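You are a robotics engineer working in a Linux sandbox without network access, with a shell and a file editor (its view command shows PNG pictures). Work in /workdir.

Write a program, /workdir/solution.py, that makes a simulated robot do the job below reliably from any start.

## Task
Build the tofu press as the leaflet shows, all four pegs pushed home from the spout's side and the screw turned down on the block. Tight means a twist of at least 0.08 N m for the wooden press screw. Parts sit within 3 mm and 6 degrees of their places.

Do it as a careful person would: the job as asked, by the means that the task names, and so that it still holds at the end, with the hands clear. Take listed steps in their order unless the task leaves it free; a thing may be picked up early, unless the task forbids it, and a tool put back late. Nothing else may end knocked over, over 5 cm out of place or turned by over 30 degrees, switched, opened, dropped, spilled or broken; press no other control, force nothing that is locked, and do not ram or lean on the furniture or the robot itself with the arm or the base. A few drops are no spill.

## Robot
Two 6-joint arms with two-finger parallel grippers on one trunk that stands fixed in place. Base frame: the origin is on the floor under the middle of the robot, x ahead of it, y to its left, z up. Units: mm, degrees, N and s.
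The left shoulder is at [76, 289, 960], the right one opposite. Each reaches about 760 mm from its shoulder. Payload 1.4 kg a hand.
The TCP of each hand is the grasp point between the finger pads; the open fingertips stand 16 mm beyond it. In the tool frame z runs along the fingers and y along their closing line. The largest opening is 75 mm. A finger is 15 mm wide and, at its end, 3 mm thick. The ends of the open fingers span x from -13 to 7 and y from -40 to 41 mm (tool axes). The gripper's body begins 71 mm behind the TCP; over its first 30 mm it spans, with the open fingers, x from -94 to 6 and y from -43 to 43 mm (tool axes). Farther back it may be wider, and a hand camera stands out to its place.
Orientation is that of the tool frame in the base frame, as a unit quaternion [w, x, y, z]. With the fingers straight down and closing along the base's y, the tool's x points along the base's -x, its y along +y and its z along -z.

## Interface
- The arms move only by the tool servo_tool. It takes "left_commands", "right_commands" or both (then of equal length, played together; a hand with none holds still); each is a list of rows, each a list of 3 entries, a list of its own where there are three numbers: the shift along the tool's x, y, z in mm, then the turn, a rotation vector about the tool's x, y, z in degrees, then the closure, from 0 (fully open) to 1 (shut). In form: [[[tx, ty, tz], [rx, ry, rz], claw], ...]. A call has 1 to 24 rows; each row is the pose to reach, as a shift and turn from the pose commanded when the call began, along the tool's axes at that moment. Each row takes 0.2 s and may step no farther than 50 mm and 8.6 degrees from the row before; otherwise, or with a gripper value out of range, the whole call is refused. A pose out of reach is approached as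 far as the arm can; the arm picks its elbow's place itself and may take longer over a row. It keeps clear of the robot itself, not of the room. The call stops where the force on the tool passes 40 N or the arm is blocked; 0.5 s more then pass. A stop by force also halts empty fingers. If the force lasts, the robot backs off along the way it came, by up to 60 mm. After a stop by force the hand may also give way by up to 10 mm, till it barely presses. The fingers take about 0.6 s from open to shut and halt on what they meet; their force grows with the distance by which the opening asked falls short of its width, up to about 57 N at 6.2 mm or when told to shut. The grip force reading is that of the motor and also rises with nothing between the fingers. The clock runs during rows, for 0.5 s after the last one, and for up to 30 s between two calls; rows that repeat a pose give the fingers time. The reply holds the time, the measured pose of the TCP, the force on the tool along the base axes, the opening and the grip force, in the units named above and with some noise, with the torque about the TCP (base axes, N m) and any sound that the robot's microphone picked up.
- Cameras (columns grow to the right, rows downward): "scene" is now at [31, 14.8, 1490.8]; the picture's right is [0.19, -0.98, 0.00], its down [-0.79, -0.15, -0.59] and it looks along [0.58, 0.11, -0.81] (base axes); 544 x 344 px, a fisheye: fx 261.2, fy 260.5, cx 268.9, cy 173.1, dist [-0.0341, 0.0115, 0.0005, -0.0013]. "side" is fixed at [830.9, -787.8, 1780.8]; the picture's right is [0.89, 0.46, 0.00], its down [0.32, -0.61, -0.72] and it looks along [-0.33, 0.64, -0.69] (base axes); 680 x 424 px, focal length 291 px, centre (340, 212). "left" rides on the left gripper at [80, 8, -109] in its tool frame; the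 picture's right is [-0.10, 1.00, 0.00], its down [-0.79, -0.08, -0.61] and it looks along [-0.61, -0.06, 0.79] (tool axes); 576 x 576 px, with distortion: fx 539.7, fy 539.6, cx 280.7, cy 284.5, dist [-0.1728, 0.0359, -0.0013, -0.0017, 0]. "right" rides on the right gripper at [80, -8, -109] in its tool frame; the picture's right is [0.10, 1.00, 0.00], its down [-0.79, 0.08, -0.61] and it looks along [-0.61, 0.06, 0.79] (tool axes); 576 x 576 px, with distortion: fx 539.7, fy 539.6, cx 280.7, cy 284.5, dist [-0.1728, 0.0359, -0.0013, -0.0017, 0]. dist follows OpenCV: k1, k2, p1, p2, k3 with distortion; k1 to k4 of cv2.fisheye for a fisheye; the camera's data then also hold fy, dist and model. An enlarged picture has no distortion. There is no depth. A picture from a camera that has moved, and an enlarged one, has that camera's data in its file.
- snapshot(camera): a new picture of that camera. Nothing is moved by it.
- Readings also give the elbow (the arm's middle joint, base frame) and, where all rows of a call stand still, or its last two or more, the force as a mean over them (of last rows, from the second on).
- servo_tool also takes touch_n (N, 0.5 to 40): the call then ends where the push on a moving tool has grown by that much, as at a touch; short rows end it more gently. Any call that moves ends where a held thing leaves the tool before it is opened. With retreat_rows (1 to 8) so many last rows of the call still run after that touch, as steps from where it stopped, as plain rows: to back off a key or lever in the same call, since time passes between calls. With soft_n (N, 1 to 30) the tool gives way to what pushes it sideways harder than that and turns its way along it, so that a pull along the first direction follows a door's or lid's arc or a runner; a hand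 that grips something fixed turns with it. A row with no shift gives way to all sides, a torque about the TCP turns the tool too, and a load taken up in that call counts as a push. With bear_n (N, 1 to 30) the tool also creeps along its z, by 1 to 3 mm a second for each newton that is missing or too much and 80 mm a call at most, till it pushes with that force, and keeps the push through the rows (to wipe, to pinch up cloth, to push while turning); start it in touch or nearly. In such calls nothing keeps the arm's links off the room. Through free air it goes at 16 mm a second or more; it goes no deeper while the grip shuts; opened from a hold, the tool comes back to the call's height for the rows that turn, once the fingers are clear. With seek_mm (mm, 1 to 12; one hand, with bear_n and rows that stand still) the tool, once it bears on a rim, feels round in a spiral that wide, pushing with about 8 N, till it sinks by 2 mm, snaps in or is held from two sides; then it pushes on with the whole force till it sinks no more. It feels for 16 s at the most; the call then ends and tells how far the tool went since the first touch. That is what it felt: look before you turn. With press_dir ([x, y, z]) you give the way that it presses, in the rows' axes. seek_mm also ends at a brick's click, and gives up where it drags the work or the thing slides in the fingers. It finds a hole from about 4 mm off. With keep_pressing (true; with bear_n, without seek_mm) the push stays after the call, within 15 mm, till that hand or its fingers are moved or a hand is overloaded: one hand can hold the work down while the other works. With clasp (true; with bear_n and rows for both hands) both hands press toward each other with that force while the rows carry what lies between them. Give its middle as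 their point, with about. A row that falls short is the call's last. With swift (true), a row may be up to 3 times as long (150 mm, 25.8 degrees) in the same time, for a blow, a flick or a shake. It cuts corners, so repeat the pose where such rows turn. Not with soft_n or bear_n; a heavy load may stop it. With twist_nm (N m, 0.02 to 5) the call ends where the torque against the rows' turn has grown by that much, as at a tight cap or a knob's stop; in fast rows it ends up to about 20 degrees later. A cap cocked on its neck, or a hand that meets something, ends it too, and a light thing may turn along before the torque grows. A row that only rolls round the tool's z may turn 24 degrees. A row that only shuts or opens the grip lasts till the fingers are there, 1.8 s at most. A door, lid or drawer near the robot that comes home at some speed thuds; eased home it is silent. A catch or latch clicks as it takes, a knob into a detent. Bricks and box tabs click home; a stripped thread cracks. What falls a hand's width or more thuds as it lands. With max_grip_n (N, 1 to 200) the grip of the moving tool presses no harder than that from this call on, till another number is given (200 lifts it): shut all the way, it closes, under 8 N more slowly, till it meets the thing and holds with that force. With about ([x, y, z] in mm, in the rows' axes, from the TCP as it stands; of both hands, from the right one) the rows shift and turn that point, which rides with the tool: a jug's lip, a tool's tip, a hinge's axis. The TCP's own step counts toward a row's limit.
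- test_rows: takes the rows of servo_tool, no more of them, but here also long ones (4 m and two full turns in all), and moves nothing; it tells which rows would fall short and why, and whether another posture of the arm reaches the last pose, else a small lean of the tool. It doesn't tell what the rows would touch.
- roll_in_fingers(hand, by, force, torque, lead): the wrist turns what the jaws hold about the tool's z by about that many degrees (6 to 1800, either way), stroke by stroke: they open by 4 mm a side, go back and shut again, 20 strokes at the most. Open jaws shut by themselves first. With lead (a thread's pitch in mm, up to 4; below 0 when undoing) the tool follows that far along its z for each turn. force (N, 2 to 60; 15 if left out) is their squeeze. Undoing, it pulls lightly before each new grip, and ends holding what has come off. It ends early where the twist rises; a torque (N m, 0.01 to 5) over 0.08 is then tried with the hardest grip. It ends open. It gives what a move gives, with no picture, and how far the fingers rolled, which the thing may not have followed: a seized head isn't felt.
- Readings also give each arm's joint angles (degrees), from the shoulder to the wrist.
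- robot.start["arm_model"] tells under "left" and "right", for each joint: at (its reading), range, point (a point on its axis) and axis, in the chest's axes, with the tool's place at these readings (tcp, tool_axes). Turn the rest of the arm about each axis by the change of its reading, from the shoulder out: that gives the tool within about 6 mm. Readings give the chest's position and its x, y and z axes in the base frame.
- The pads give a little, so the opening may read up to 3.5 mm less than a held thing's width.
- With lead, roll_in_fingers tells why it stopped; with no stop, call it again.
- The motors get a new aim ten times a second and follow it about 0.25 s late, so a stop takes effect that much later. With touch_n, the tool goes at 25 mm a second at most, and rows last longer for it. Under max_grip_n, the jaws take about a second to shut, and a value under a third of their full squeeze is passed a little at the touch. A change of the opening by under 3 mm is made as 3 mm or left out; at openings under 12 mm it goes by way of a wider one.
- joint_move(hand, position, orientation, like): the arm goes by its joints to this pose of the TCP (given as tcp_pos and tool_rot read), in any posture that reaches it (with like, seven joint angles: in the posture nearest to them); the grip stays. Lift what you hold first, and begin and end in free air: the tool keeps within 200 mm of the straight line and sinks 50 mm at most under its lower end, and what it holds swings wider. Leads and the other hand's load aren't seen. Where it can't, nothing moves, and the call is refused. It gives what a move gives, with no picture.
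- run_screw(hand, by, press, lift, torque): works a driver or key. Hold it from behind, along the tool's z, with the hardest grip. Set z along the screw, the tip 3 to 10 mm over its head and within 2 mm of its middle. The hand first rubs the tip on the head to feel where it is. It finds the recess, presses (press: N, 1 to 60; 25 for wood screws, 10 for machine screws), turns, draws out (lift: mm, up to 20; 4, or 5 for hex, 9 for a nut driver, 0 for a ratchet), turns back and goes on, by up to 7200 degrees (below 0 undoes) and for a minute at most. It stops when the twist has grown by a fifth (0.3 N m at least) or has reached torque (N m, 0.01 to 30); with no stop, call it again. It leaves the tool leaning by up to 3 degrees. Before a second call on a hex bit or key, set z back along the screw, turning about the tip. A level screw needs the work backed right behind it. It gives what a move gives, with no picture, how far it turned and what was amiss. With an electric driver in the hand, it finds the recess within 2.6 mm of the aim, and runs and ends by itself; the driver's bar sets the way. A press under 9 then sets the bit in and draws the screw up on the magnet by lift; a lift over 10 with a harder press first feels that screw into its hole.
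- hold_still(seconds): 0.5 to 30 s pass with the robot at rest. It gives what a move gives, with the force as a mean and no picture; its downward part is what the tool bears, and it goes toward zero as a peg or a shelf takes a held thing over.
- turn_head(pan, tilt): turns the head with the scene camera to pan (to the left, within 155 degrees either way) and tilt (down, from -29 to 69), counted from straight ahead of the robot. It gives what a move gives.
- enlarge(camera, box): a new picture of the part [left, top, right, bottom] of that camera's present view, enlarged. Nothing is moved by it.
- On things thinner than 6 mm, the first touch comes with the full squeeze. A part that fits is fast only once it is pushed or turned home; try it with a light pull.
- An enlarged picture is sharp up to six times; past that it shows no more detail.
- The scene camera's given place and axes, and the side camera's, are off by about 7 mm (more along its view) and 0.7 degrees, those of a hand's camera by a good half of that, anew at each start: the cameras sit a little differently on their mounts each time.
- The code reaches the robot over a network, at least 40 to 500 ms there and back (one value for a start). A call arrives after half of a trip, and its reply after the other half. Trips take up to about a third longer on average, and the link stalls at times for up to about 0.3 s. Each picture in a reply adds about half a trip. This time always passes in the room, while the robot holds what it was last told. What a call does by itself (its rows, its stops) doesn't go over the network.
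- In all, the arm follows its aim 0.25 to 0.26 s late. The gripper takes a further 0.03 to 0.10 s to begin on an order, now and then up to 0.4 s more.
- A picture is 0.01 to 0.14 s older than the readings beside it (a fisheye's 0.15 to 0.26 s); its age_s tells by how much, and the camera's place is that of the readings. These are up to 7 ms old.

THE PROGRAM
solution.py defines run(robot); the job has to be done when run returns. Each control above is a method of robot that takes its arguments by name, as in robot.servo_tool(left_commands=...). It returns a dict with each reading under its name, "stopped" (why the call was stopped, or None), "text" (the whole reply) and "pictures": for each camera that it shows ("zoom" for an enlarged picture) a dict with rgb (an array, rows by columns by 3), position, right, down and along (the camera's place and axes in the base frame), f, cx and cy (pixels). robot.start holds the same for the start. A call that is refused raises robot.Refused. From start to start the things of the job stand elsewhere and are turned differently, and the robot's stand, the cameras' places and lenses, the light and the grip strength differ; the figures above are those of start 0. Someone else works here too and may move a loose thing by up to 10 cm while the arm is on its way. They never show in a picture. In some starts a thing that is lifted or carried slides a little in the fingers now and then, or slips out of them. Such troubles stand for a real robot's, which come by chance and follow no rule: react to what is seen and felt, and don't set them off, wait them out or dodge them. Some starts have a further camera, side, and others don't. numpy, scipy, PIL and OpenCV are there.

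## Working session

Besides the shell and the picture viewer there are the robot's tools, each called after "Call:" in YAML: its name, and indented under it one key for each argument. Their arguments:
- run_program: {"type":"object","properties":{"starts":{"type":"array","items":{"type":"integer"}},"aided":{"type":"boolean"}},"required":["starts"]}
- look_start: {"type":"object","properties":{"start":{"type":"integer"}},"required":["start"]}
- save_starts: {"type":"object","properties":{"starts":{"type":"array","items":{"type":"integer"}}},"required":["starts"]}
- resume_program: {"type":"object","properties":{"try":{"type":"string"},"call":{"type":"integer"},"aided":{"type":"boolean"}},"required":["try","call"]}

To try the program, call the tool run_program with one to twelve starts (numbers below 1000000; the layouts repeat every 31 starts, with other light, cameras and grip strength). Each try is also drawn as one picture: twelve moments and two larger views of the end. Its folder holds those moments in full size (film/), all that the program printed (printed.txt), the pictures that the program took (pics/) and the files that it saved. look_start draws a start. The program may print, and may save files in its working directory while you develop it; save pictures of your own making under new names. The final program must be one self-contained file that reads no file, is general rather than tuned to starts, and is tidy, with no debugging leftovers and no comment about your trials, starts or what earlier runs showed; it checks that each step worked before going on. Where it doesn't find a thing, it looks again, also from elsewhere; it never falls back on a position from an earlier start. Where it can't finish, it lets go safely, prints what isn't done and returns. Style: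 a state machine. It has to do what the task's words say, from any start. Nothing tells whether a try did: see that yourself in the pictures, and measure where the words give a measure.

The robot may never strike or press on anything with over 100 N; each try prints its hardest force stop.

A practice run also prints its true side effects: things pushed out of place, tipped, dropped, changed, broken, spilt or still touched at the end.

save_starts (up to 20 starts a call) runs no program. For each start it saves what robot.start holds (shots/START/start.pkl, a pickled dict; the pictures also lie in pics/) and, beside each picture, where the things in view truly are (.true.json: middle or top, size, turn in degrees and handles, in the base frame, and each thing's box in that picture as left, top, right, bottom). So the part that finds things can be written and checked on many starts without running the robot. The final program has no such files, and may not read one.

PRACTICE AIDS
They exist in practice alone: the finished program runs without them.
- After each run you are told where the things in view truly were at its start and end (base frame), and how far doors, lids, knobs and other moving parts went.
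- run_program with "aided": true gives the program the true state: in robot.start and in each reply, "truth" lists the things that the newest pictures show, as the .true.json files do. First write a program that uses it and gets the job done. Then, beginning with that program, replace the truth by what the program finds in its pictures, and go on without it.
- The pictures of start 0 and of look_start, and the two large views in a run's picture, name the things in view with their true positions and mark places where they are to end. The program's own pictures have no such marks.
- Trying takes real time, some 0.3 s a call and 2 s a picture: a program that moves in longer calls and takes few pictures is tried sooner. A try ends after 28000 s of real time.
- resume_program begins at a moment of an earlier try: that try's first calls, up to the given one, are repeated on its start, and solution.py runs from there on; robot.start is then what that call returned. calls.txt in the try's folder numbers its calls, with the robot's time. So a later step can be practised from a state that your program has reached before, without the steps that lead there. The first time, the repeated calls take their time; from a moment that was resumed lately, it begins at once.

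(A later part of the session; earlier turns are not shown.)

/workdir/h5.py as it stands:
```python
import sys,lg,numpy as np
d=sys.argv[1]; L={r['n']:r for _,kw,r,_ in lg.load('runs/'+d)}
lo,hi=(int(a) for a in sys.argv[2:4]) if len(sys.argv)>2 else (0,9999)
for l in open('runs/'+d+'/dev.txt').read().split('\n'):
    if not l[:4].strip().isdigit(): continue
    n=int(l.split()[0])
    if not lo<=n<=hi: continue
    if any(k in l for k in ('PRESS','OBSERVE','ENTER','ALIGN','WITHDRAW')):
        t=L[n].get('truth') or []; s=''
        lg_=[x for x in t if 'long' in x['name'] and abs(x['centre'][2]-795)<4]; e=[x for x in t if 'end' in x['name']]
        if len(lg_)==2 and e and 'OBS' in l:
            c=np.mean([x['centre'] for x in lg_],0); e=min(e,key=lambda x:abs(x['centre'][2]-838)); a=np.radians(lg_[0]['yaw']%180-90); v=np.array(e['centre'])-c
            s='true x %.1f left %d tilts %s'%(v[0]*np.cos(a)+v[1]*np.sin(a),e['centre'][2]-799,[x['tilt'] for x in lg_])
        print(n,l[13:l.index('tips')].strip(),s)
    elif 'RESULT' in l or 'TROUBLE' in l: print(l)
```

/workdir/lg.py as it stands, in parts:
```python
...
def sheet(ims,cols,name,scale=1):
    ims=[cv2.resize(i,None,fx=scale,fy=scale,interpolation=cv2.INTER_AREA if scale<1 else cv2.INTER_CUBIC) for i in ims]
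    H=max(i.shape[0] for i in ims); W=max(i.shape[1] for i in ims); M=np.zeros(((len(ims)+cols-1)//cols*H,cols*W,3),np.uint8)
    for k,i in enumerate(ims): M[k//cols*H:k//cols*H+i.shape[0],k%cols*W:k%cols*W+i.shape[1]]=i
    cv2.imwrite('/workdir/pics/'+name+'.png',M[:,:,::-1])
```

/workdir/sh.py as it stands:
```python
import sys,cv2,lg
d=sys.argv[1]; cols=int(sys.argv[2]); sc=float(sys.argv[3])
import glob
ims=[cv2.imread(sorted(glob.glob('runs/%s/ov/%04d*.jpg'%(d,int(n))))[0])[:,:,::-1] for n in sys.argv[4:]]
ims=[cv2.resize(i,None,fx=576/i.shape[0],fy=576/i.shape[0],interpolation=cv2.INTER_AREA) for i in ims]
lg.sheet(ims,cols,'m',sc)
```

View /workdir/pics/m.png

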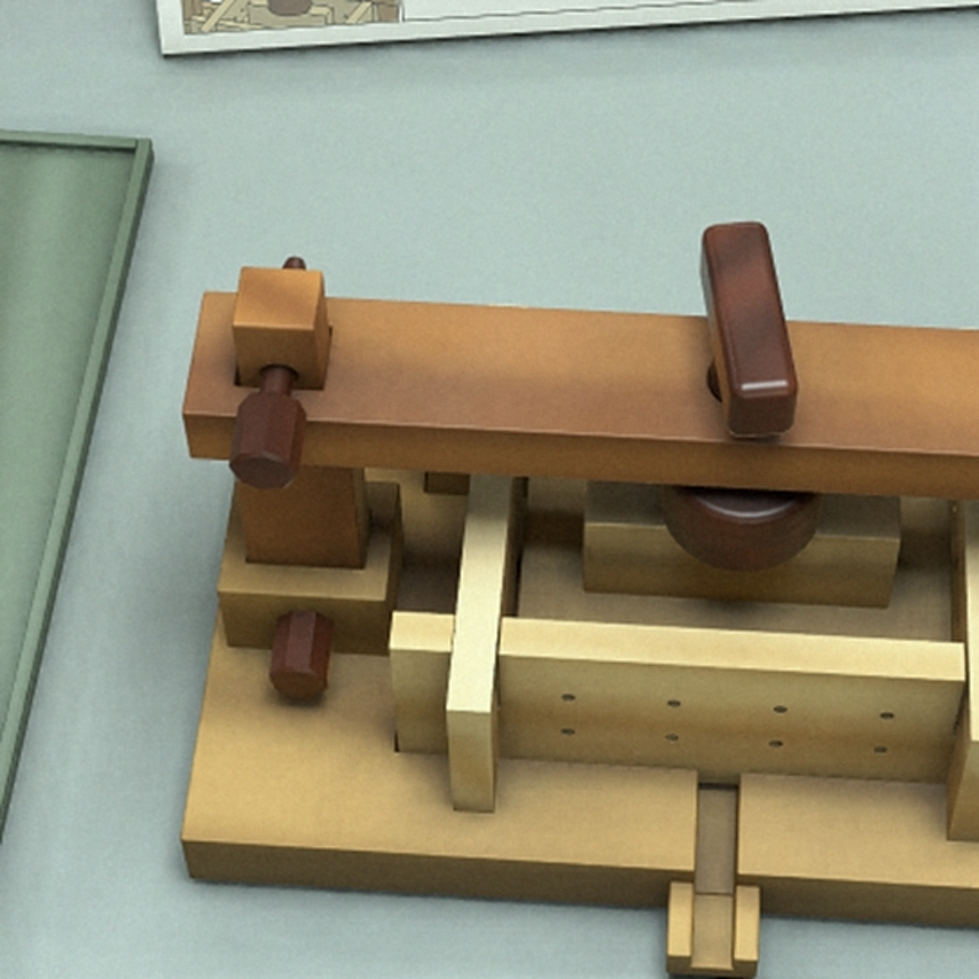

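```bash
cd /workdir; python - <<'E'
import cv2,glob
f=sorted(glob.glob('/workdir/runs/023_start24/pics/*.png'),key=lambda s:int(s.split('/')[-1].split('_')[0]))[-2]
im=cv2.imread(f); print(f,im.shape); cv2.imwrite('/workdir/pics/m.png',cv2.resize(im,None,fx=1.3,fy=1.3,interpolation=cv2.INTER_CUBIC))
E
python h5.py 023_start25 89 200 | cut -c1-120 | head -90
```

```text
/workdir/runs/023_start24/pics/1108_zoom.png (544, 544, 3)
110 OBSERVE rel [ 0.7  4.3 66.9] [12.1 -0.4 -0.1] 
110 ALIGN rel [ 0.7  4.3 66.9] [12.1 -0.4 -0.1] 
111 ENTER rel [ 1.1 -0.6 52.8] [ 0.2 -0.2 -0.3] 
112 PRESS rel [-0.8  0.5 42.8] [-0.2  0.1 -0.1] 
113 PRESS rel [-0.7 -2.  32.5] [-0.2  0.2 -0.2] 
115 OBSERVE rel [-0.9  0.4 33.5] [-0.1  0.2  0.1] 
116 PRESS rel [-3.4  0.7 27.4] [ 0.4 -0.8  0. ] 
117 PRESS rel [-2.   0.4 27.4] [ 0.4 -0.7  0.1] 
118 PRESS rel [ 2.2  0.8 31. ] [ 0.3 -1.6 -0.2] 
119 PRESS rel [ 1.6  0.6 30.7] [ 0.4 -1.4 -0. ] 
121 OBSERVE rel [ 2.3 -0.6 30.6] [ 0.4 -1.2 -0.2] 
122 PRESS rel [-3.7  0.2 28.3] [ 0.6 -1.2  0.1] 
123 PRESS rel [ 3.5  0.2 30.7] [ 0.8 -1.4 -0.2] 
124 PRESS rel [-2.8  0.7 28.1] [ 0.4 -0.7 -0.1] 
125 PRESS rel [-1.1  0.1 28.8] [ 0.3 -0.8 -0.1] 
127 OBSERVE rel [-0.5 -0.5 28.8] [ 0.3 -0.8 -0.1] 
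128 PRESS rel [-2.4  0.3 28.1] [ 0.7 -0.9  0.2] 
129 PRESS rel [ 1.8  0.8 30. ] [ 0.3 -0.9  0.2] 
130 PRESS rel [-3.   0.5 28.1] [ 0.8 -0.9 -0.1] 
131 PRESS rel [ 6.   0.8 30.4] [ 0.5 -1.1 -0.2] 
133 OBSERVE rel [ 6.6 -0.1 30.5] [ 0.5 -1.1 -0.2] 
134 PRESS rel [-4.2 -0.4 30.3] [ 0.7 -1.4 -0. ] 
135 PRESS rel [ 5.1 -0.2 30.8] [ 0.6 -1.4 -0.1] 
136 PRESS rel [-5.1 -0.2 30.2] [ 0.5 -1.3 -0.1] 
137 PRESS rel [ 4.7  0.2 30.6] [ 0.6 -1.   0.1] 
139 OBSERVE rel [ 5.6 -0.4 30.5] [ 0.8 -1.  -0.1] 
140 WITHDRAW rel [-0.1  0.5 64.2] [ 0.  -0.3  0. ] 
143 OBSERVE rel [ 0.8  3.1 67.7] [11.8 -0.3  0.1] 
143 ALIGN rel [ 0.8  3.1 67.7] [11.8 -0.3  0.1] 
144 ENTER rel [-0.3  0.4 52.3] [ 0.2 -0.2  0.1] 
145 PRESS rel [-0.1 -0.7 42.4] [-0.1 -0.  -0.3] 
146 PRESS rel [-0.5 -1.5 32.4] [-0.1  0.1 -0.2] 
148 OBSERVE rel [-0.2 -0.2 32.9] [0.  0.  0.1] 
149 PRESS rel [-2.5  1.  27.8] [ 0.7 -1.  -0.2] 
150 PRESS rel [-2.4  0.6 27.6] [ 0.5 -0.7 -0.1] 
151 PRESS rel [-2.7  0.4 27. ] [ 0.3 -0.4 -0. ] 
152 PRESS rel [ 4.   0.5 30.9] [ 0.4 -1.5 -0.1] 
154 OBSERVE rel [ 4.7 -0.7 30.8] [ 0.4 -1.2 -0.3] 
155 PRESS rel [-3.4  0.8 27.5] [ 0.3 -0.9  0.1] 
156 PRESS rel [ 4.1  1.  30.9] [ 0.5 -1.7 -0.1] 
157 PRESS rel [ 0.5  0.3 30.6] [ 0.5 -1.4  0.1] 
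158 PRESS rel [ 0.6  0.6 30.7] [ 0.8 -1.5  0.1] 
160 OBSERVE rel [ 1.3 -0.4 30.8] [ 0.7 -1.2 -0.2] 
161 PRESS rel [-4.3  0.2 27.6] [ 0.2 -1.3 -0. ] 
162 PRESS rel [ 4.4 -0.1 30.9] [ 0.3 -1.6 -0.1] 
163 PRESS rel [-4.4  0.3 27.6] [ 0.7 -1.3 -0.2] 
164 PRESS rel [ 3.9  0.  30.6] [ 0.5 -1.5 -0.1] 
166 OBSERVE rel [ 4.7 -0.5 30.8] [ 0.6 -1.5 -0.1] 
167 PRESS rel [-5.5 -0.5 28.6] [ 0.6 -1.  -0.1] 
168 PRESS rel [ 5.6  0.1 30.8] [ 0.5 -1.2  0.1] 
169 PRESS rel [-4.  -0.1 30.3] [ 0.7 -1.5 -0. ] 
170 PRESS rel [ 0.  -0.3 28.2] [ 0.4 -0.6  0. ] 
172 OBSERVE rel [ 0.4 -0.4 28.1] [ 0.4 -0.7  0.1] 
173 WITHDRAW rel [ 1.   0.8 63.1] [ 0.3 -0.5 -0.1] 
176 OBSERVE rel [ 1.1  3.3 66.6] [12.  -0.3  0. ] 
176 ALIGN rel [ 1.1  3.3 66.6] [12.  -0.3  0. ] 
177 ENTER rel [-0.1  0.8 52.4] [ 0.3 -0.1  0. ] 
178 PRESS rel [-0.6  1.2 41.6] [-0.3  0.2  0.1] 
179 PRESS rel [-0.9 -1.  32.1] [ 0.1  0.3 -0.1] 
181 OBSERVE rel [-0.3  0.3 32.7] [0.2 0.1 0.2] 
182 PRESS rel [-3.1  0.2 26.6] [ 0.6 -0.9 -0.2] 
183 PRESS rel [ 1.5  1.5 31.2] [ 0.7 -1.6 -0. ] 
184 PRESS rel [-3.   0.4 26.6] [ 0.4 -0.8  0.2] 
185 PRESS rel [ 3.6  0.8 31. ] [ 0.6 -1.6  0. ] 
187 OBSERVE rel [ 3.9 -0.5 30.9] [ 0.7 -1.3 -0.3] 
188 PRESS rel [-4.2  0.4 28. ] [ 0.4 -0.9  0.1] 
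189 PRESS rel [ 3.8  0.1 30.6] [ 0.4 -1.3  0. ] 
190 PRESS rel [ 1.4  1.  31.2] [ 0.8 -1.8 -0.1] 
191 PRESS rel [-5.2  0.2 25.3] [ 0.3 -0.3  0.2] 
192 PRESS rel [-4.3 -1.9 18.6] [ 0.4 -0.3  0.3] 
193 PRESS rel [-0.5  1.3  8.9] [ 0.2  0.1 -0.1] 
194 PRESS rel [-2.7 -1.9 -1.1] [-0.   0.4  0.1] 
196 OBSERVE rel [-1.6 -0.3  0.2] [0.  0.1 0.2] 
```

View /workdir/pics/m.png

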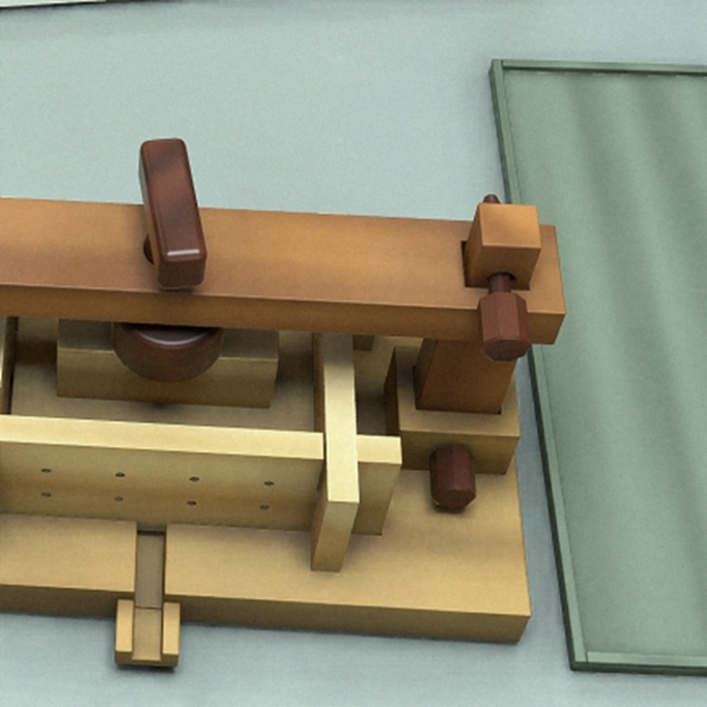

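```bash
cd /workdir; awk '$1>=176 && $1<=237' runs/023_start29/dev.txt | grep -v ' move ' | cut -c1-200
```

```text
 177  334.7   look left 0.2s left:69 base:83 long:81 long:95 end:61 hand [-0.2 -0.  -0. ][-0.2  0.2  0. ] | 
 179  336.9   look left 0.2s left:70 base:83 long:80 long:93 end:63 hand [ 0.1  0.8 -0.2][-0.1  0.1  0.1] | 
 180  336.9   look head 0.2s left:82 base:81 long:66 long:82 end:96  | 
 180  336.9   OBSERVE rel [ 0.8  3.  65. ] [11.8  0.1 -0. ] tips [ 0.8  3.1 63.6]
 180  336.9   ALIGN rel [ 0.8  3.  65. ] [11.8  0.1 -0. ] tips [ 0.8  3.1 63.6]
 181  342.1   ENTER rel [ 1.1  0.7 52. ] [ 0.5 -0.1 -0.1] tips [ 1.1  0.6 52.1]
 182  343.4   PRESS rel [ 0.5  1.6 42.6] [-0.1 -0.3  0.5] tips [ 0.5  2.3 43. ]
 183  344.8   PRESS rel [-0.9 -1.  32.5] [-0.1 -0.1 -0.2] tips [-1.  -1.2 32.7]
 184  344.8   look left 0.2s left:67 base:77 long:62 long:90 end:75 hand [1.4 2.1 0.7][ 0.1 -0.   0.2] | 
 185  344.8   look head 0.2s left:86 base:75 long:93 long:92 end:88  | 
 185  344.8   OBSERVE rel [ 0.9  1.2 33.3] [-0.2 -0.4  0. ] tips [ 0.9  1.2 33.8]
 186  348.5   PRESS rel [-1.1 -1.1 28.7] [ 0.  -1.5  0. ] tips [-1.1 -1.1 30.5]
 187  351.1   PRESS rel [-0.1  1.6 27.1] [-0.8 -1.3 -0.1] tips [-0.1  1.5 28.8]
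 188  353.9   PRESS rel [-1.9 -1.4 28.4] [-0.2 -1.   0. ] tips [-1.9 -1.4 29.7]
 189  356.6   PRESS rel [ 1.9  1.  29.9] [-1.  -1.1 -0.1] tips [ 1.8  1.  31.4]
 190  356.6   look left 0.3s left:69 base:77 long:78 long!20 end:76 hand [-0.6 -1.2  0. ][ 0.1  0.2 -0.2] | 
 191  356.6   look head 0.3s left:87 base:76 long:70 long!24 end:64 end:83  | 
 191  356.6   OBSERVE rel [ 1.  -0.1 30. ] [-1.1 -0.9 -0.3] tips [ 1.  -0.5 31.3]
 191  356.6   CROSS rel [ 1.  -0.1 30. ] [-1.1 -0.9 -0.3] tips [ 1.  -0.5 31.3]
 192  360.5   WITHDRAW rel [-0.8 -0.  63.5] [-0.1 -0.1 -0.1] tips [-0.8 -0.2 63.7]
 192  360.5 TROUBLE: the end board does not go in
 192  360.5 TROUBLE
 192  360.5 RECOVER
 192  360.5 PUT_DOWN
 194  368.6   look left 0.1s left:57 end:63 hand [-0.7  2.1  0.3][ 0.1 -0.3 -0.3] | 
 198  374.8   jaws (np.float64(32.0),) -> 32.2 hand [-0.2  0.3 -0.2][0. 0. 0.]
 200  377.0   look left 0.3s left:55 end:55 peg:62 hand [-0.2  0.5 -0.4][-0.  -0.1 -0.1] | 
 200  377.0 RECOVER
 207  384.0   survey 4s missing [] moved []
 207  384.0 INSPECT
 208  384.0   look head 0.2s right:91 base:77 uprig:87 uprig:86 long:80 long:83 end:62  | 
 209  384.0   look head 0.2s left:87 base:77 long:83 long:82  | 
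 209  384.0 STATE pegs []  tight False
 209  384.0 CHOOSE
 209  384.0 PLAN end board left cost 0.2 w12 [453.5 536.2 784.8] [ 0.6  0.  -0.8] step 3 (1, -1) 0
 209  384.0 FETCH
 211  394.9   look left 0.1s left:67 end:54 hand [-0.   0.9 -1.3][-0.4  0.   0.1] | end b[-0.1  1.1  0. ][ 0.   0.  -0.3]
 213  396.6   look left 0.1s left:67 end:55 hand [ 0.   0.7 -0.5][-0.2  0.   0. ] | 
 215  400.7   jaws (0,) -> 11.2 hand [-0.3  0.5  0.2][-0.1 -0.1 -0. ]
 217  402.7   look left 0.1s left:70 end:61 hand [-0.7  0.7  0.3][ 0.1  0.1 -0. ] | 
 217  402.7 FIT
 219  408.9   look left 0.7s left:75 base:80 long:88 end!37 hand [-0.9 -0.8  0.7][-0.1 -0.1  0.2] | 
 220  408.9   look head 0.7s left:90 base:85 long:89 long:88 end!27  | 
 220  408.9 TROUBLE: the end board is not where it was expected
 220  408.9 TROUBLE
 220  408.9 RECOVER
 220  408.9 PUT_DOWN
 222  418.5   look left 0.1s left:64 end:69 peg:32 hand [-0.1  0.7 -0.5][0.  0.1 0. ] | 
 226  424.8   jaws (np.float64(32.0),) -> 32.2 hand [-0.5  0.1 -0.1][-0.2  0.3  0.1]
 228  426.9   look left 0.1s left:65 end:56 peg:36 hand [0.  0.1 0.2][-0.1  0.1  0.1] | 
 228  426.9 RECOVER
 235  433.8   survey 2s missing [] moved []
 235  433.8 INSPECT
 236  433.8   look head 0.2s right:91 base:77 uprig:85 uprig:86 long:82 long:81 end:63  | 
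 237  433.8   look head 0.2s left:86 base:77 long:82 long:83  | 
 237  433.8 STATE pegs []  tight False
 237  433.8 CHOOSE
 237  433.8 PLAN end board left cost 0.2 w12 [441.7 500.1 785.1] [ 0.2  0.  -1. ] step 3 (1, 1) 0
 237  433.8 FETCH
```

```bash
cd /workdir; cat src/55_world.py
```

```text
# ---------------------------------------------------------------- the robot's picture of the room

class Part(Node):
    """One thing of the kit. It rests on the table, rides in a hand or sits in the press, as its parent tells."""

    def __init__(self, belief, kind, table):
        super().__init__(belief, kind.name, np.eye(4), table, kind.shape)
        self.kind, self.known, self.step, self.twin = kind, False, None, np.eye(4)
        self.grudges, self.origin = 0.0, None

    @property
    def middle(self):
        return carry(self.world(), self.kind.centre)

    @property
    def carried(self):
        return self.parent.name in ("left", "right")

    @property
    def least(self):
        """The score from which a picture bears the part out; dark and glossy wood shows its edges poorly."""
        return {"red": 0.26, "green": 0.36}.get(self.shape.tint, 0.4)

    @property
    def slack(self):
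        """How far the part may have strayed without anything having been felt."""
        if self.carried:
            return [4, 0.1, 4, 0.5, 7, 0.5]
        tilt = 0.1 if self.name == "base" else 3
        return [2.0] * 6 if self.step else [4, 4, tilt / 6, tilt, tilt, 1.5 + tilt]

    def shake(self, doubt):
        """Add doubt, with turns about the part's middle, or about the pinch that holds it."""
        self.loosen(doubt, np.zeros(3) if self.carried else carry(self.pose, self.kind.centre))


class World:
    COUNTS = {"long board": 2, "end board": 2, "upright": 2, "peg": 4}
    SEEN, SURE = 0.36, 0.52

    def __init__(self, robot):
        self.robot, self.belief = robot, Belief()
        self.table = Node(self.belief, "table", frame((0, 0, 740)))
        self.table.loosen([0, 0, 12, 0, 0, 0])
        self.head = Node(self.belief, "head", np.eye(4))
        self.plan_eye = Node(self.belief, "plan", np.eye(4), self.head)
        self.parts = [Part(self.belief, kind, self.table) for kind in KINDS for _ in range(self.COUNTS.get(kind.name, 1))]
        self.trays, self.base = self.parts[:2], self.parts[2]
        self.leaflet = Fixture(leaflet_room(0), self.table, frame((Survey.FAR, 0, 0)))
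        self.arms = [Arm(self, "left", -1), Arm(self, "right", 1)]
        self.edge, self.top, self.changed = vec(0, 0), None, False
        self.sizes = {name: data["rgb"].shape[1::-1] for name, data in robot.start["pictures"].items()}
        self.lens = {key: robot.start["pictures"]["scene"][key] for key in ("f", "cx", "cy", "dist")}
        self.rng = np.random.default_rng(0)

    def servo(self, **arguments):
        reply = self.robot.servo_tool(**arguments)
        for arm in self.arms:
            arm.read(reply)
        return reply

    def known(self):
        return [part for part in self.parts if part.known]

    def lying(self):
        """The parts that lie about loose."""
        return [part for part in self.parts[3:] if part.known and part.parent is self.table]

    def obstacles(self, part=None):
        return [body for body in self.known() if body is not part and not body.carried] + [self.leaflet]

    def holder(self, step):
        """The part that sits in a step's place, if any."""
        return next((part for part in self.parts if part.step is step), None)

    def seat(self, step, base=None):
        """Where a step's part belongs, given where the parts that take it truly sit."""
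        place, hosts = step.place, [(self.holder(other), other, point) for other, point in step.hosts]
        if hosts and all(part for part, _, _ in hosts):
            ideal = np.array([point for _, _, point in hosts])
            real = np.array([carry(part.pose @ inverse(part.twin) @ inverse(other.place), point) for part, other, point in hosts])
            yaw = (heading(real[-1] - real[0]) - heading(ideal[-1] - ideal[0]) + 180) % 360 - 180
            place = shifted(turned(place, yaw * EZ), (real - ideal).mean(0) * (1 - np.abs(step.way)))
        return (self.base.world() if base is None else base) @ place

    def left(self, part):
        """How far a part that has entered its place is from home."""
        return -(inverse(self.seat(part.step)) @ part.world())[:3, 3] @ part.step.way

    def astray(self, part):
        """Whether a fitted part is clearly off its place; a peg or the screw may still be on its way in."""
        off, way = inverse(self.seat(part.step)) @ part.world() @ inverse(part.twin), part.step.way
        shifts = carry(off, part.kind.probes) - part.kind.probes
        proud = np.abs(shifts @ way).max() * (part.name not in ("peg", "screw"))
        return max(proud, length(shifts.mean(0) * (1 - np.abs(way)))) > 4.2 or way @ off[:3, :3] @ way < np.cos(np.radians(8))

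    def headroom(self):
        """How far the screw's tip is over the block."""
        return (self.holder(STEPS[-1]).pose - self.holder(BLOCK_STEP).pose)[2, 3] - BLOCK.hi[2]

    def loose(self, part, known):
        """Take it that a part is neither held nor fitted."""
        part.put(part.world(), np.ones(6), self.table)
        part.known, part.step = known, None

    def level(self, spots, part=None):
        """Height of what a thing would rest on at some spots: the table, a tray or the base's plate."""
        heights = np.full(len(spots), self.table.pose[2, 3])
        for body, half, top in [(tray, tray.shape.hi[:2], 7) for tray in self.trays] + [(self.base, (85, 155), 26 + FEET)]:
            if body.known and body is not part and part not in self.parts[:3]:
                heights += top * (np.abs(carry(inverse(body.world()), spots)[:, :2]) < half).all(1)
        return heights

    def perch(self, part, pose):
        """How far the racks on the left tray raise a part that has fallen flat across them."""
        blocks = carry(inverse(pose) @ self.trays[0].world(), RACK_BLOCKS)
        flat = part not in self.parts[:3] and np.ptp(part.shape.corners @ pose[2, :3]) < 25
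        return RACK_HEIGHT * (flat and (part.shape.distance(blocks) < -2).sum() > 1)

    def lay(self, part, pose, shift, rot):
        """Take it that a part rests about here, on whatever lies under its middle. Off its rail, a peg's tip sinks."""
        spot = carry(pose, part.kind.centre)
        corners = self.level(carry(pose, part.shape.corners), part)
        spot[2] = self.level(spot[None], part)[0]
        up = np.abs(pose[2, :3]).argmax()
        R = turn(np.degrees(np.cross(pose[:3, up] * np.sign(pose[2, up]), EZ))) @ pose[:3, :3]
        loose = 1 if np.ptp(corners) < 1 and part.name not in ("peg", "screw") else 8 if np.ptp(corners) < 1 else 25
        pose = part.kind.resting(R, spot)
        if self.perch(part, pose):
            pose, loose = shifted(pose, RACK_HEIGHT * EZ), 25
        if part.name == "peg" and up:
            shank = carry(inverse(self.trays[0].world()) @ pose, np.outer((30, 40, 50, 60), EX))[:, :2]
            if not ((shank > RAIL[0, :2] - 5) & (shank < RAIL[1, :2] + 5)).all(1).any():
                pose = turned(pose, PEG_DROOP * np.cross(EZ, pose[:3, 0]), carry(pose, 20 * EX))
        part.put(pose, [shift, shift, 0.1 * loose, 0.12 * loose, 0.12 * loose, rot], self.table,
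                 carry(inverse(self.table.pose) @ pose, part.kind.centre))

    def spacing(self, part, pose, bodies):
        """How far a part in this pose would be from the nearest of some bodies."""
        return self.clearance(carry(pose, part.kind.balls[:, :3])[None], part.kind.balls[:, 3], bodies)[0]

    def overlap(self, part, pose):
        """How deep a part in this pose would reach into the other parts."""
        bodies = [body for body in self.known() if part not in body.chain() and body not in self.trays]
        return -self.spacing(part, pose, bodies) * (part not in self.trays)

    def clearance(self, centres, radii, bodies, enough=20.0):
        """For each of some sets of balls, its distance from the nearest of the bodies."""
        points = centres.reshape(-1, 3)
        radii = np.broadcast_to(radii, centres.shape[:2]).ravel()
        best = np.full(len(points), enough)
        lo, hi = points.min(0) - radii.max() - enough, points.max(0) + radii.max() + enough
        for body in bodies:
            T = body.world()
            corners = carry(T, body.shape.corners)
            if (corners.min(0) < hi).all() and (corners.max(0) > lo).all():
                local = carry(inverse(T), points)
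                near = np.flatnonzero(np.maximum(body.shape.lo - local, local - body.shape.hi).max(1) < radii + enough)
                best[near] = np.minimum(best[near], body.shape.distance(local[near]) - radii[near])
        return best.reshape(len(centres), -1).min(1)

    def study(self, tiles):
        """Check the known parts against the head's pictures, and search them for the others."""
        survey = Survey(self, tiles)
        for last in (False, True):
            for part in [self.base] + self.trays + self.parts[3:]:
                if part.known and part.parent is self.table:
                    worth = survey.worth(part, [body for body in self.known() if body is not part])
                    part.known = worth > {"green": 0.35, "red": 0.5}.get(part.shape.tint, 0.65)
                if not part.known:
                    survey.find(part, last and self.top is not None and part not in self.parts[:3])
                if part is self.trays[1] and self.top is None:
                    rear = np.mean([tray.pose[0, 3] for tray in self.trays]) + 178
                    self.leaflet = Fixture(leaflet_room(rear - self.base.pose[0, 3]), self.table, frame(self.base.pose[:3, 3]))
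        for tray in self.trays:
            survey.polish(tray)
        fit = Fit(self.belief, survey.picture, self.known())
        fit.refine([2.5, 1.5])
        fit.keep()
        self.edge, self.top, self.changed = survey.front(), survey.outline(), False

    def aim_head(self):
        self.robot.turn_head(pan=0, tilt=52)
        self.head.put(camera_pose(self.robot.snapshot(camera="scene")["pictures"]["scene"]), [7, 7, 9, 0.7, 0.7, 0.7])

    def head_picture(self, point, half):
        """A part of the head's view about a point, reaching so many of its pixels to each side."""
        local, lens = carry(inverse(self.head.pose), point), self.lens
        angle = np.arctan2(length(local[:2]), local[2])
        pixel = vec(lens["cx"], lens["cy"]) + lens["f"] * angle * (1 + lens["dist"][0] * angle ** 2) * unit(local[:2])
        x, y = np.clip(pixel, half, vec(*self.sizes["scene"]) - half).astype(int).tolist()
        return self.robot.enlarge(camera="scene", box=[x - half, y - half, x + half, y + half])["pictures"]["zoom"]

    def survey(self):
        self.study([self.head_picture(vec(440, y, self.table.pose[2, 3]), 74) for y in (-480, -160, 160, 480)])

    def picture(self, arm, focus):
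        if arm is None:
            return Picture(self.head_picture(focus, 45), self.head)
        data = self.robot.enlarge(camera=arm.name, box=[0, 0, *self.sizes[arm.name]])["pictures"]["zoom"]
        arm.note(camera_pose(data) @ inverse(arm.mount))
        return Picture(data, arm.eye)

    def _fitted(self, picture, bodies, covers, watch, tries):
        """The best of some fits of the belief to a picture; the belief is left in that fit's state.

        If watched parts or the base still fit poorly after the usual tries, two more allow for their having strayed.
        """
        singles = [part for part in self.known() if part in bodies and (part in watch or part.carried)]
        before, best, suspects = self.belief.save(), (-1, None, None), []
        for attempt in range(tries + 2):
            self.belief.restore(before)
            wide = attempt >= tries
            for part in suspects * wide:
                part.shake(part.slack)
            fit = Fit(self.belief, picture, bodies, covers)
            if 1 < attempt != tries:
                fit.jump(self.rng)
            if attempt != 1:
                for group in [[body for body in bodies if body not in singles]] + [[part] for part in singles]:
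                    fit.search(group)
            fit.refine([12, 8, 5, 3.5, 2.2, 1.5] if attempt > 1 or fit.spread > 25 else [6, 4, 2.5, 1.5])
            merit = fit.merit(singles) - 0.06 * wide
            if merit > best[0]:
                best = merit, fit, self.belief.save()
                suspects = [part for part, score in fit.scores().items() if score < self.SURE and part in [*watch, self.base]]
            if not suspects and (best[0] > 0.58 or attempt >= tries - 1):
                break
        self.belief.restore(best[2])
        return best[1]

    def look(self, arm=None, focus=None, watch=(), fingers=False, tries=3):
        """Take a picture with a hand or the head and learn from it. Watched parts may have shifted a little.

        Returns, for each body that should show, how well the picture bears it out.
        """
        picture = self.picture(arm, focus)
        covers = [cover for other in self.arms for cover in other.covers if other is not arm or cover in arm.covers[:3]]
        if fingers:
            fit = self._fitted(picture, arm.fingers, [], [], tries)
            if fit.total() > 0.4:
                fit.keep()
        bodies, before = self.known(), self.belief.save()
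        fit = self._fitted(picture, bodies, covers, watch, tries)
        scores = fit.scores()
        doubtful = [body for body in scores if scores[body] < body.least]
        self.changed |= any(arm and body in self.parts[2:] and body.parent is self.table and fit.count[body] > 40
                            and scores[body] < 0.6 * body.least for body in doubtful)
        if doubtful:
            self.belief.restore(before)
            fit = self._fitted(picture, [body for body in bodies if body not in doubtful], covers + doubtful, watch, 2)
        if fit.total() > 0.42:
            fit.keep()
            return scores
        self.belief.restore(before)
        return dict.fromkeys(scores, 0.0)

    def inspect(self):
        """Look at the press with the head. The latest parts count as loose again if they are not in their places."""
        fitted = [part for part in map(self.holder, STEPS) if part]
        latest = [part for part in fitted if part.kind is fitted[-1].kind]
        pegs = [part for part in fitted if part.name == "peg"]
        for part in fitted:
            part.shake([1.5 if part in pegs else 0.4, 0.4, 0.1 if part.name in ("block", "screw") else 0.6, 0.4, 0.4, 0.4])
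        views = [self.look(None, carry(self.base.world(), vec(0, y, 90)), watch=latest + pegs) for y in (-70, 70)]
        for part in latest:
            score = max((view[part] for view in views if part in view), default=self.SURE)
            if score < 0.7 * self.SEEN or score > self.SEEN and self.astray(part):
                self.loose(part, score > self.SEEN)

    def suppose(self, part, step, least):
        """Try whether a part that is missing has found a step's place by itself."""
        screw = part.name == "screw"
        for yaw, left in itertools.product(range(0, 180, 30), (0, -8)) if screw else [(0, short) for short in step.shorts]:
            part.put(turned(self.seat(step) @ step.pose(left), yaw * EZ), 1 + 2 * np.append(np.abs(step.way), 4 * screw * EZ), self.base)
            part.known, part.step, part.twin = True, step, np.eye(4)
            score = self.look(None, part.middle, watch=[part]).get(part, 0)
            if score > least and not self.astray(part):
                return
            self.loose(part, score > self.SURE)
            if part.known:
                return
```

```bash
cd /workdir; for r in 22 25; do grep -B7 -A1 'TROUBLE: the upright' runs/023_start$r/dev.txt | grep -v ' move ' | cut -c1-190; done;  grep -B12 -A22 'TROUBLE: the base' runs/023_start27/dev.txt | cut -c1-190; python - <<'E'
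import cv2,glob,lg
def im(d,n):
    i=cv2.imread(sorted(glob.glob('runs/023_start%d/ov/%04d*.jpg'%(d,n)))[0])[:,:,::-1]; return cv2.resize(i,(576,576))
lg.sheet([im(29,217),im(29,219),im(29,220),im(29,190),im(22,260),im(22,261),im(27,47),im(27,48)],4,'m',0.65)
E
```

```text
 255  422.1   jaws (0,) -> 33.1 hand [0.1 0.2 0.3][-0.  0.  0.]
 257  423.8   look right 0.1s right:86 uprig:71 uprig:84 hand [ 1.5 -1.8 -0.1][-0.2 -0.2  0. ] | uprig[ 1.9  0.1 -1. ][-0.1  0.9  0.1]
 257  423.8 FIT
 260  434.0   look right 1.0s left:80 base:79 uprig!37 lid:42 long:55 end:84 hand [-1.2  0.9 -1.1][-0.   0.3  0.3] | 
 261  434.0   look head 0.7s left:69 base:46 long:74 end:82  | 
 261  434.0 TROUBLE: the upright is not where it was expected
 261  434.0 TROUBLE
 325  608.9 CHOOSE
 325  608.9 PLAN upright right cost 3.4 w34 [ 494.9 -353.   764.6] [ 0.   0.5 -0.9] step 7 (1, -1) 0
 325  608.9 FETCH
 329  622.7   look right 0.6s right:72 uprig!0 uprig:84 hand [ 1.  -3.  -1.2][-0.3  0.1 -0. ] | 
 330  622.7   look head 0.8s right:76 base:83 beam:94 uprig!23 uprig:89  | 
 330  622.7 TROUBLE: the upright is not where it was expected
 330  622.7 TROUBLE
  38   96.1   look left 0.1s left:52 long:83 long:88 end:89 hand [ 0.1  0.2 -0.9][-0.3  0.1  0.1] | 
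  39   98.1     move l 2 err [-0.3  0.9  1.5] [ 0.1 -0.1 -0.1]  bias [-0.1  0.2 -0.1 -0.2 -0.1  0. ] F [-1.2  0.   0.4]  w 30.8
  40   98.1   look left 0.1s left:51 long:82 long:88 end:90 hand [ 0.6 -0.2  0.1][ 0.  0. -0.] | 
  41  100.4     move l 4 err [ 0.3 -0.   0.5] [ 0.1 -0.4  0.1]  bias [-0.1  0.3 -0.3  0.1 -0.1  0. ] F [-0.6 -0.2  0.5]  w 30.8
  42  102.0     move l 3 err [0.1 0.4 0.9] [-0.1  0.   0.1]  bias [-0.1  0.3 -0.3 -0.  -0.1 -0. ] F [-1.7  0.4  0.1]  w 30.8
  43  103.2   jaws (0,) -> 16.4 hand [0.  0.1 0.1][-0.  0. -0.]
  44  105.2     move l 5 err [ 0.9  1.2 -2.7] [-0.   0.   0.1]  bias [-0.   0.1 -0.2  0.1 -0.1 -0. ] F [ 1.1 -0.1  0.3]  w 16.4
  45  105.2   look left 0.1s left:60 long:86 long:87 end:96 hand [ 0.5 -0.1 -0.9][-0.   0.1 -0. ] | 
  45  105.2 FIT
  46  110.8     move l 19 err [ 1.8 -1.7 13.1] [-0.6 -0.6  0.1]  bias [-0.   0.4  0.1 -0.2 -0.1 -0.1] F [ 2.6 -1.7  3.8]  w 16.4
  47  110.8   look left 0.8s left:87 base!5 long:80 long:75 hand [ 0.4 -1.4  1. ][-0.  -0.  -0.2] | 
  48  110.8   look head 0.8s base!11 long:89  | 
  48  110.8 TROUBLE: the base is not where it was expected
  48  110.8 TROUBLE
  48  110.8 RECOVER
  48  110.8 PUT_DOWN
  49  118.0     move l 8 err [ 5.  -3.6  6.2] [-0.5 -1.5 -0.4]  bias [-0.1  0.5  0.2  0.1 -0.1  0.1] F [ 0.8 -0.9  1.6]  w 16.4
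  50  118.0   look left 0.1s long:83 hand [0.6 0.5 0.2][0.  0.1 0. ] | long [ 2.4 -0.1 -2.6][ 0.1  3.7 -0. ]
  51  120.5     move l 5 err [ 8.3 -4.6 24.2] [-1.2 -2.5  0.2]  bias [-0.1  0.8  0.5  0.1 -0.3  0.1] F [-0.2 -0.5  3.9]  w 16.4
  52  124.3     move l 14 err [10.4 -6.3 31.5] [-1.5 -3.6  0.2]  bias [-0.1  0.8  0.5  0.1 -0.3  0.1] F [-1.3  0.   3.4]  w 16.4
  52  124.3 TROUBLE: something lies where the long board was to be laid
  52  124.3 TROUBLE
  52  124.3 RECOVER
  52  124.3 PUT_DOWN
  53  129.5     move l 19 err [-5.   0.5 -6.7] [-0.6  1.1  0.1]  bias [ 0.   0.7  0.3 -0.  -0.2  0.1] F [ 1.5 -0.1 -0.5]  w 16.4
  54  129.5   look left 0.1s left:41 long:84 long:77 end:88 hand [ 0.3  0.5 -0.6][0.  0.2 0. ] | 
  55  131.7     move l 3 err [-0.7 -0.6 -3.3] [-0.2  0.  -0.1]  bias [ 0.   0.6  0.2  0.2 -0.1  0. ] F [ 0.2 -0.7 -0.4]  w 16.4
  56  133.0     move l 2 err [ 0.3 -0.2  1.9] [-0.2 -0.1 -0.1]  bias [ 0.   0.6  0.2  0.2 -0.1  0. ] F [-1.2  1.7  2.3]  w 16.4
  58  135.5   jaws (np.float64(23.3),) -> 23.4 hand [-0.1  0.6 -0. ][-0.1  0.1  0.1]
  59  137.8     move l 6 err [-3.5 -2.3 -9.5] [-0.2  1.1 -0.1]  bias [ 0.   0.6  0.2  0.2 -0.1  0. ] F [2.5 0.7 0. ]  w 23.4
  60  137.8   look left 0.2s left!29 long:85 long:76 end:98 end:87 hand [0.7 0.4 0.4][ 0.  -0.1  0. ] | 
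  60  137.8 RECOVER
  62  141.8     move l 6 err [-3.  -1.5 -9.2] [-0.1  1.  -0.2]  bias [ 0.   0.6  0.2  0.2 -0.1  0. ] F [ 0.  -0.7  0.7]  w 23.4
  63  145.6     move l 14 err [ 0.3 -2.6 -3.7] [-0.8  0.5  0.3]  bias [-0.   0.4  0.   0.2 -0.  -0.2] F [1.4 0.8 1. ]  w 23.4
  67  145.6   survey 4s missing [] moved [('base', array([ 69.1, -23.5,   0. ]))]
```

View /workdir/pics/m.png

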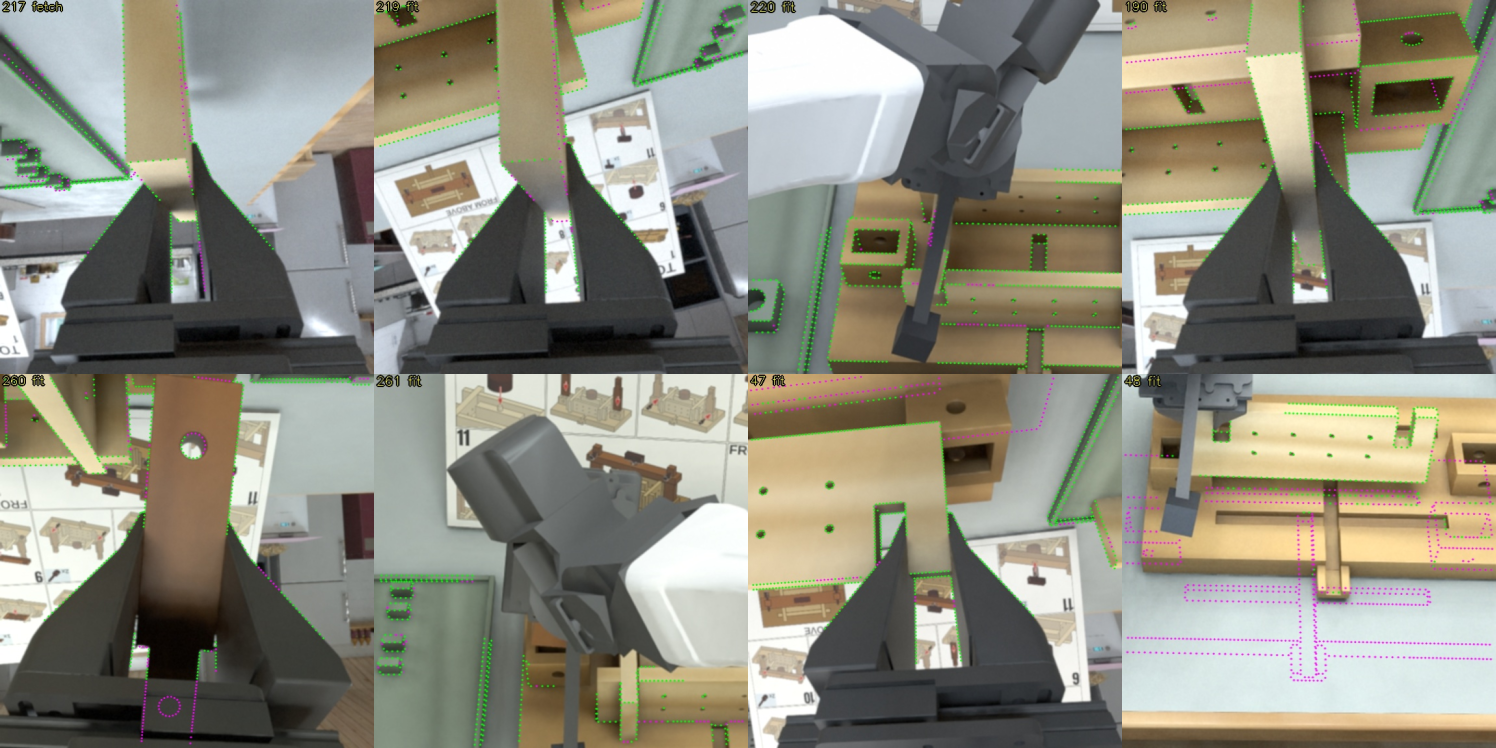

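```bash
cd /workdir; awk '$1>=383 && $1<=432' runs/023_start21/dev.txt | grep -v 'look head' | cut -c1-170 | head -50;  python sh.py 023_start21 4 0.65 $(awk '$1>=383 && $1<=412 && $3=="look" {print $1}' runs/023_start21/dev.txt | head -12)
```

```text
 383  776.5   look left 0.2s left:81 base:86 uprig:86 screw:74 peg:77 hand [ 0.5 -0.2  0.2][ 0. -0.  0.] | peg[ 1.6 -0.4  0.5][0.  0.7 0.3]
 383  776.5 CHOOSE
 383  776.5 PLAN peg right cost 7.4 w16 [458.3 139.4 754.6] [ 0.7  0.  -0.7] step 9 (1, 1) 0
 383  776.5 FETCH
 385  785.7     move l 24 err [-1.1  1.3  0.2] [ 0.6  0.  -0.3]  bias [-0.   0.  -0.1  0.1 -0.   0.1] F [-1.4 -1.  -0.8]  w 36.0
 387  795.5     move r 37 err [0.4 1.4 4.3] [ 0.2 -0.  -0. ]  bias [-0.1 -0.2  0.4 -0.7 -0.1 -0.1] F [ 0.9  0.7 -0.8]  w 36.2
 388  795.5   look right 0.2s left:76 base:80 uprig:91 screw:63 peg:71 hand [-1.6 -0.1 -2.5][-0.3 -0.   0.3] | 
 389  798.5     move r 6 err [-0.3  0.1  1.2] [0.1 0.  0.1]  bias [-0.1 -0.1  0.3 -0.6 -0.  -0.1] F [1.  1.1 0. ]  w 36.2
 390  798.5   look right 0.2s left:69 base:80 screw:59 peg:59 hand [ 0.3 -0.3 -1.2][-0.  -0.1  0.1] | 
 391  800.9     move r 3 err [0.3 0.8 3.3] [ 0.5 -0.1  0.1]  bias [-0.1  0.1  0.1 -0.5  0.1 -0.1] F [-3.7 -5.2  0.5]  w 36.2
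 392  802.1     move r 1 err [ 0.7 -0.2  2.2] [ 0.2 -0.2 -0.1]  bias [-0.1  0.2 -0.  -0.4  0.  -0.1] F [-1.2 -1.5 -0.4]  w 36.2
 393  803.3     move r 1 err [0.4 0.3 1.7] [ 0.1 -0.1  0.1]  bias [-0.1  0.3 -0.1 -0.4  0.1 -0.1] F [ 0.1 -0.5  0.7]  w 36.2
 394  804.6   jaws (0,) -> 15.8 hand [ 0.7  0.3 -0.1][ 0.1 -0.1 -0.1]
 395  806.8     move r 5 err [ 0.3 -0.8 -3.7] [-0.1  0.1 -0. ]  bias [-0.   0.2 -0.1 -0.3  0.1 -0.1] F [ 1.3  2.  -0.7]  w 15.8
 396  806.8   look right 0.2s left:72 base:80 uprig:91 screw:66 peg:74 hand [-0.8  1.  -1.1][-0.  -0.   0.2] | 
 396  806.8 FIT
 398  815.6     move r 28 err [-2.5 -0.5 -1.4] [-0.3  0.4 -0.2]  bias [-0.1  0.2 -0.2 -0.4 -0.1 -0.1] F [-0.8  0.5 -0.6]  w 15.8
 399  815.6   look right 0.3s right:82 base:68 uprig:98 long:92 end:84 block:74 peg:79 hand [ 1.3 -0.3  0.4][ 0.1 -0.4 -0. ] | 
 400  818.1     move r 3 err [ 1.4 -0.6 -0.8] [-0.2  0.2 -0.1]  bias [-0.1  0.1 -0.  -0.5 -0.2 -0.1] F [ 1.8  0.6 -1.6]  w 15.8
 401  818.1   look right 0.2s right:83 base:74 uprig:99 long:89 end:80 block:77 peg:76 hand [ 0.1  0.3 -0.7][ 0.1 -0.2  0.1] | 
 402  818.1   OBSERVE rel [-51.9  -0.   -1.6] [-0.2 -0.1  0. ] tips [-51.9   0.   -1.5]
 402  818.1   ALIGN rel [-51.9  -0.   -1.6] [-0.2 -0.1  0. ] tips [-51.9   0.   -1.5]
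 403  821.5     move r 4 err [-6.3 -0.2 -5.2] [-0.2  1.5  0.3]  bias [-0.1  0.1 -0.  -0.5 -0.2 -0.1] F [-2.5  0.5 -1.1]  w 15.8
 403  821.5   ENTER rel [-50.4   0.3  -5.2] [-0.1  1.5  0.3] tips [-50.5   0.6  -7. ]
 404  823.1     move r 3 err [-8.2 -0.9 -6.7] [-0.2  1.8  0.3] push [ 0.  0. -0.] bias [-0.1  0.1 -0.  -0.5 -0.2 -0.1] F [-6.   0.   4.1]  w 15.8
 404  823.1   PRESS rel [-50.   -0.5  -6.7] [-0.1  1.8  0.3] tips [-50.   -0.1  -8.9]
 405  823.1   look right 0.2s right:85 base:74 uprig:99 long:91 end:79 block:64 peg:57 hand [-0.4  1.2 -0.4][ 0.1 -0.   0.2] | 
 406  823.1   OBSERVE rel [-50.4   0.5  -7. ] [0.  2.  0.7] tips [-50.4   1.4  -9.4]
 407  826.0     move r 1 err [0.8 0.8 0.9] [0.2 0.2 0.3]  bias [-0.1  0.1 -0.  -0.5 -0.2 -0.1] F [-0.8  0.2 -0.2]  w 15.8
 407  826.0   WITHDRAW rel [-52.    1.2  -6.1] [0.2 2.1 1. ] tips [-52.1   2.4  -8.7]
 408  827.4     move r 2 err [1.9 0.6 2.5] [ 0.1 -0.2  0.3]  bias [-0.1  0.3  0.1 -0.7 -0.1 -0. ] F [-0.6 -1.4  1.1]  w 15.8
 409  827.4   look right 0.2s right:84 base:76 uprig:98 long:90 end:82 block:75 peg:68 hand [ 0.5 -1.2 -0.4][-0.1 -0.1 -0.2] | 
 410  827.4   OBSERVE rel [-51.4  -0.9   1.9] [-0.1 -0.3  0. ] tips [-51.4  -0.9   2.3]
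 411  830.2     move r 1 err [-1.2 -1.  -1. ] [-0.1  0.2  0.1]  bias [-0.   0.3  0.1 -0.8 -0.   0.1] F [-0.2 -0.8  0.1]  w 15.8
 411  830.2   ALIGN rel [-55.3  -0.7  -1. ] [-0.1  0.3  0.2] tips [-55.3  -0.5  -1.3]
 412  832.3     move r 5 err [-6.7 -0.4 -5.9] [-0.1  1.5  0.2]  bias [-0.   0.3  0.1 -0.8 -0.   0.1] F [-1.7 -0.9 -1.2]  w 15.8
 412  832.3   ENTER rel [-51.    0.4  -6. ] [-0.1  1.5  0.3] tips [-51.    0.8  -7.8]
 413  833.9     move r 3 err [-7.4 -1.5 -4.8] [-0.4  1.7  0.2] push [ 0.  0. -0.] bias [-0.   0.3  0.1 -0.8 -0.   0.1] F [-4.1  0.3 -0.4]  w 15.8
 413  833.9   PRESS rel [-49.7  -1.   -4.8] [-0.4  1.7  0.2] tips [-49.8  -0.8  -6.9]
 414  833.9   look right 0.2s right:83 base:76 uprig:98 long:86 end:76 block:69 peg:66 hand [-0.8  1.6 -1. ][0.  0.1 0.3] | 
 415  833.9   OBSERVE rel [-50.5   0.5  -5.8] [-0.3  1.8  0.5] tips [-50.6   1.1  -8. ]
 416  836.8     move r 1 err [ 0.4 -0.4  1. ] [ 0.   0.1 -0.1]  bias [-0.   0.3  0.1 -0.8 -0.   0.1] F [ 0.4 -0.2  1.3]  w 15.8
 416  836.8   WITHDRAW rel [-52.5  -0.   -4.7] [-0.3  1.9  0.4] tips [-52.5   0.4  -7. ]
 417  838.2     move r 2 err [-0.5 -0.2  0.6] [ 0.1  0.  -0. ]  bias [-0.   0.4  0.  -0.8  0.   0.1] F [-0.7 -0.7  0.6]  w 15.6
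 418  838.2   look right 0.2s right:84 base:77 uprig:98 long:89 end:82 block:73 peg:72 hand [ 0.9 -0.8 -0.3][-0.  -0.2 -0.1] | 
 419  838.2   OBSERVE rel [-53.2  -1.2   0.2] [ 0.  -0.4 -0.2] tips [-53.2  -1.5   0.7]
 419  838.2   ALIGN rel [-53.2  -1.2   0.2] [ 0.  -0.4 -0.2] tips [-53.2  -1.5   0.7]
 420  841.6     move r 4 err [-6.  -0.5 -5.6] [-0.   1.1  0.1]  bias [-0.   0.4  0.  -0.8  0.   0.1] F [-0.3 -0.9 -1. ]  w 15.6
 420  841.6   ENTER rel [-50.5   0.3  -5.7] [0.  1.2 0.1] tips [-50.5   0.5  -7.1]
 421  843.3     move r 3 err [-7.9 -1.3 -5.2] [-0.3  2.   0. ] push [ 0.  0. -0.] bias [-0.   0.4  0.  -0.8  0.   0.1] F [-3.5  0.1 -0.7]  w 15.6
```

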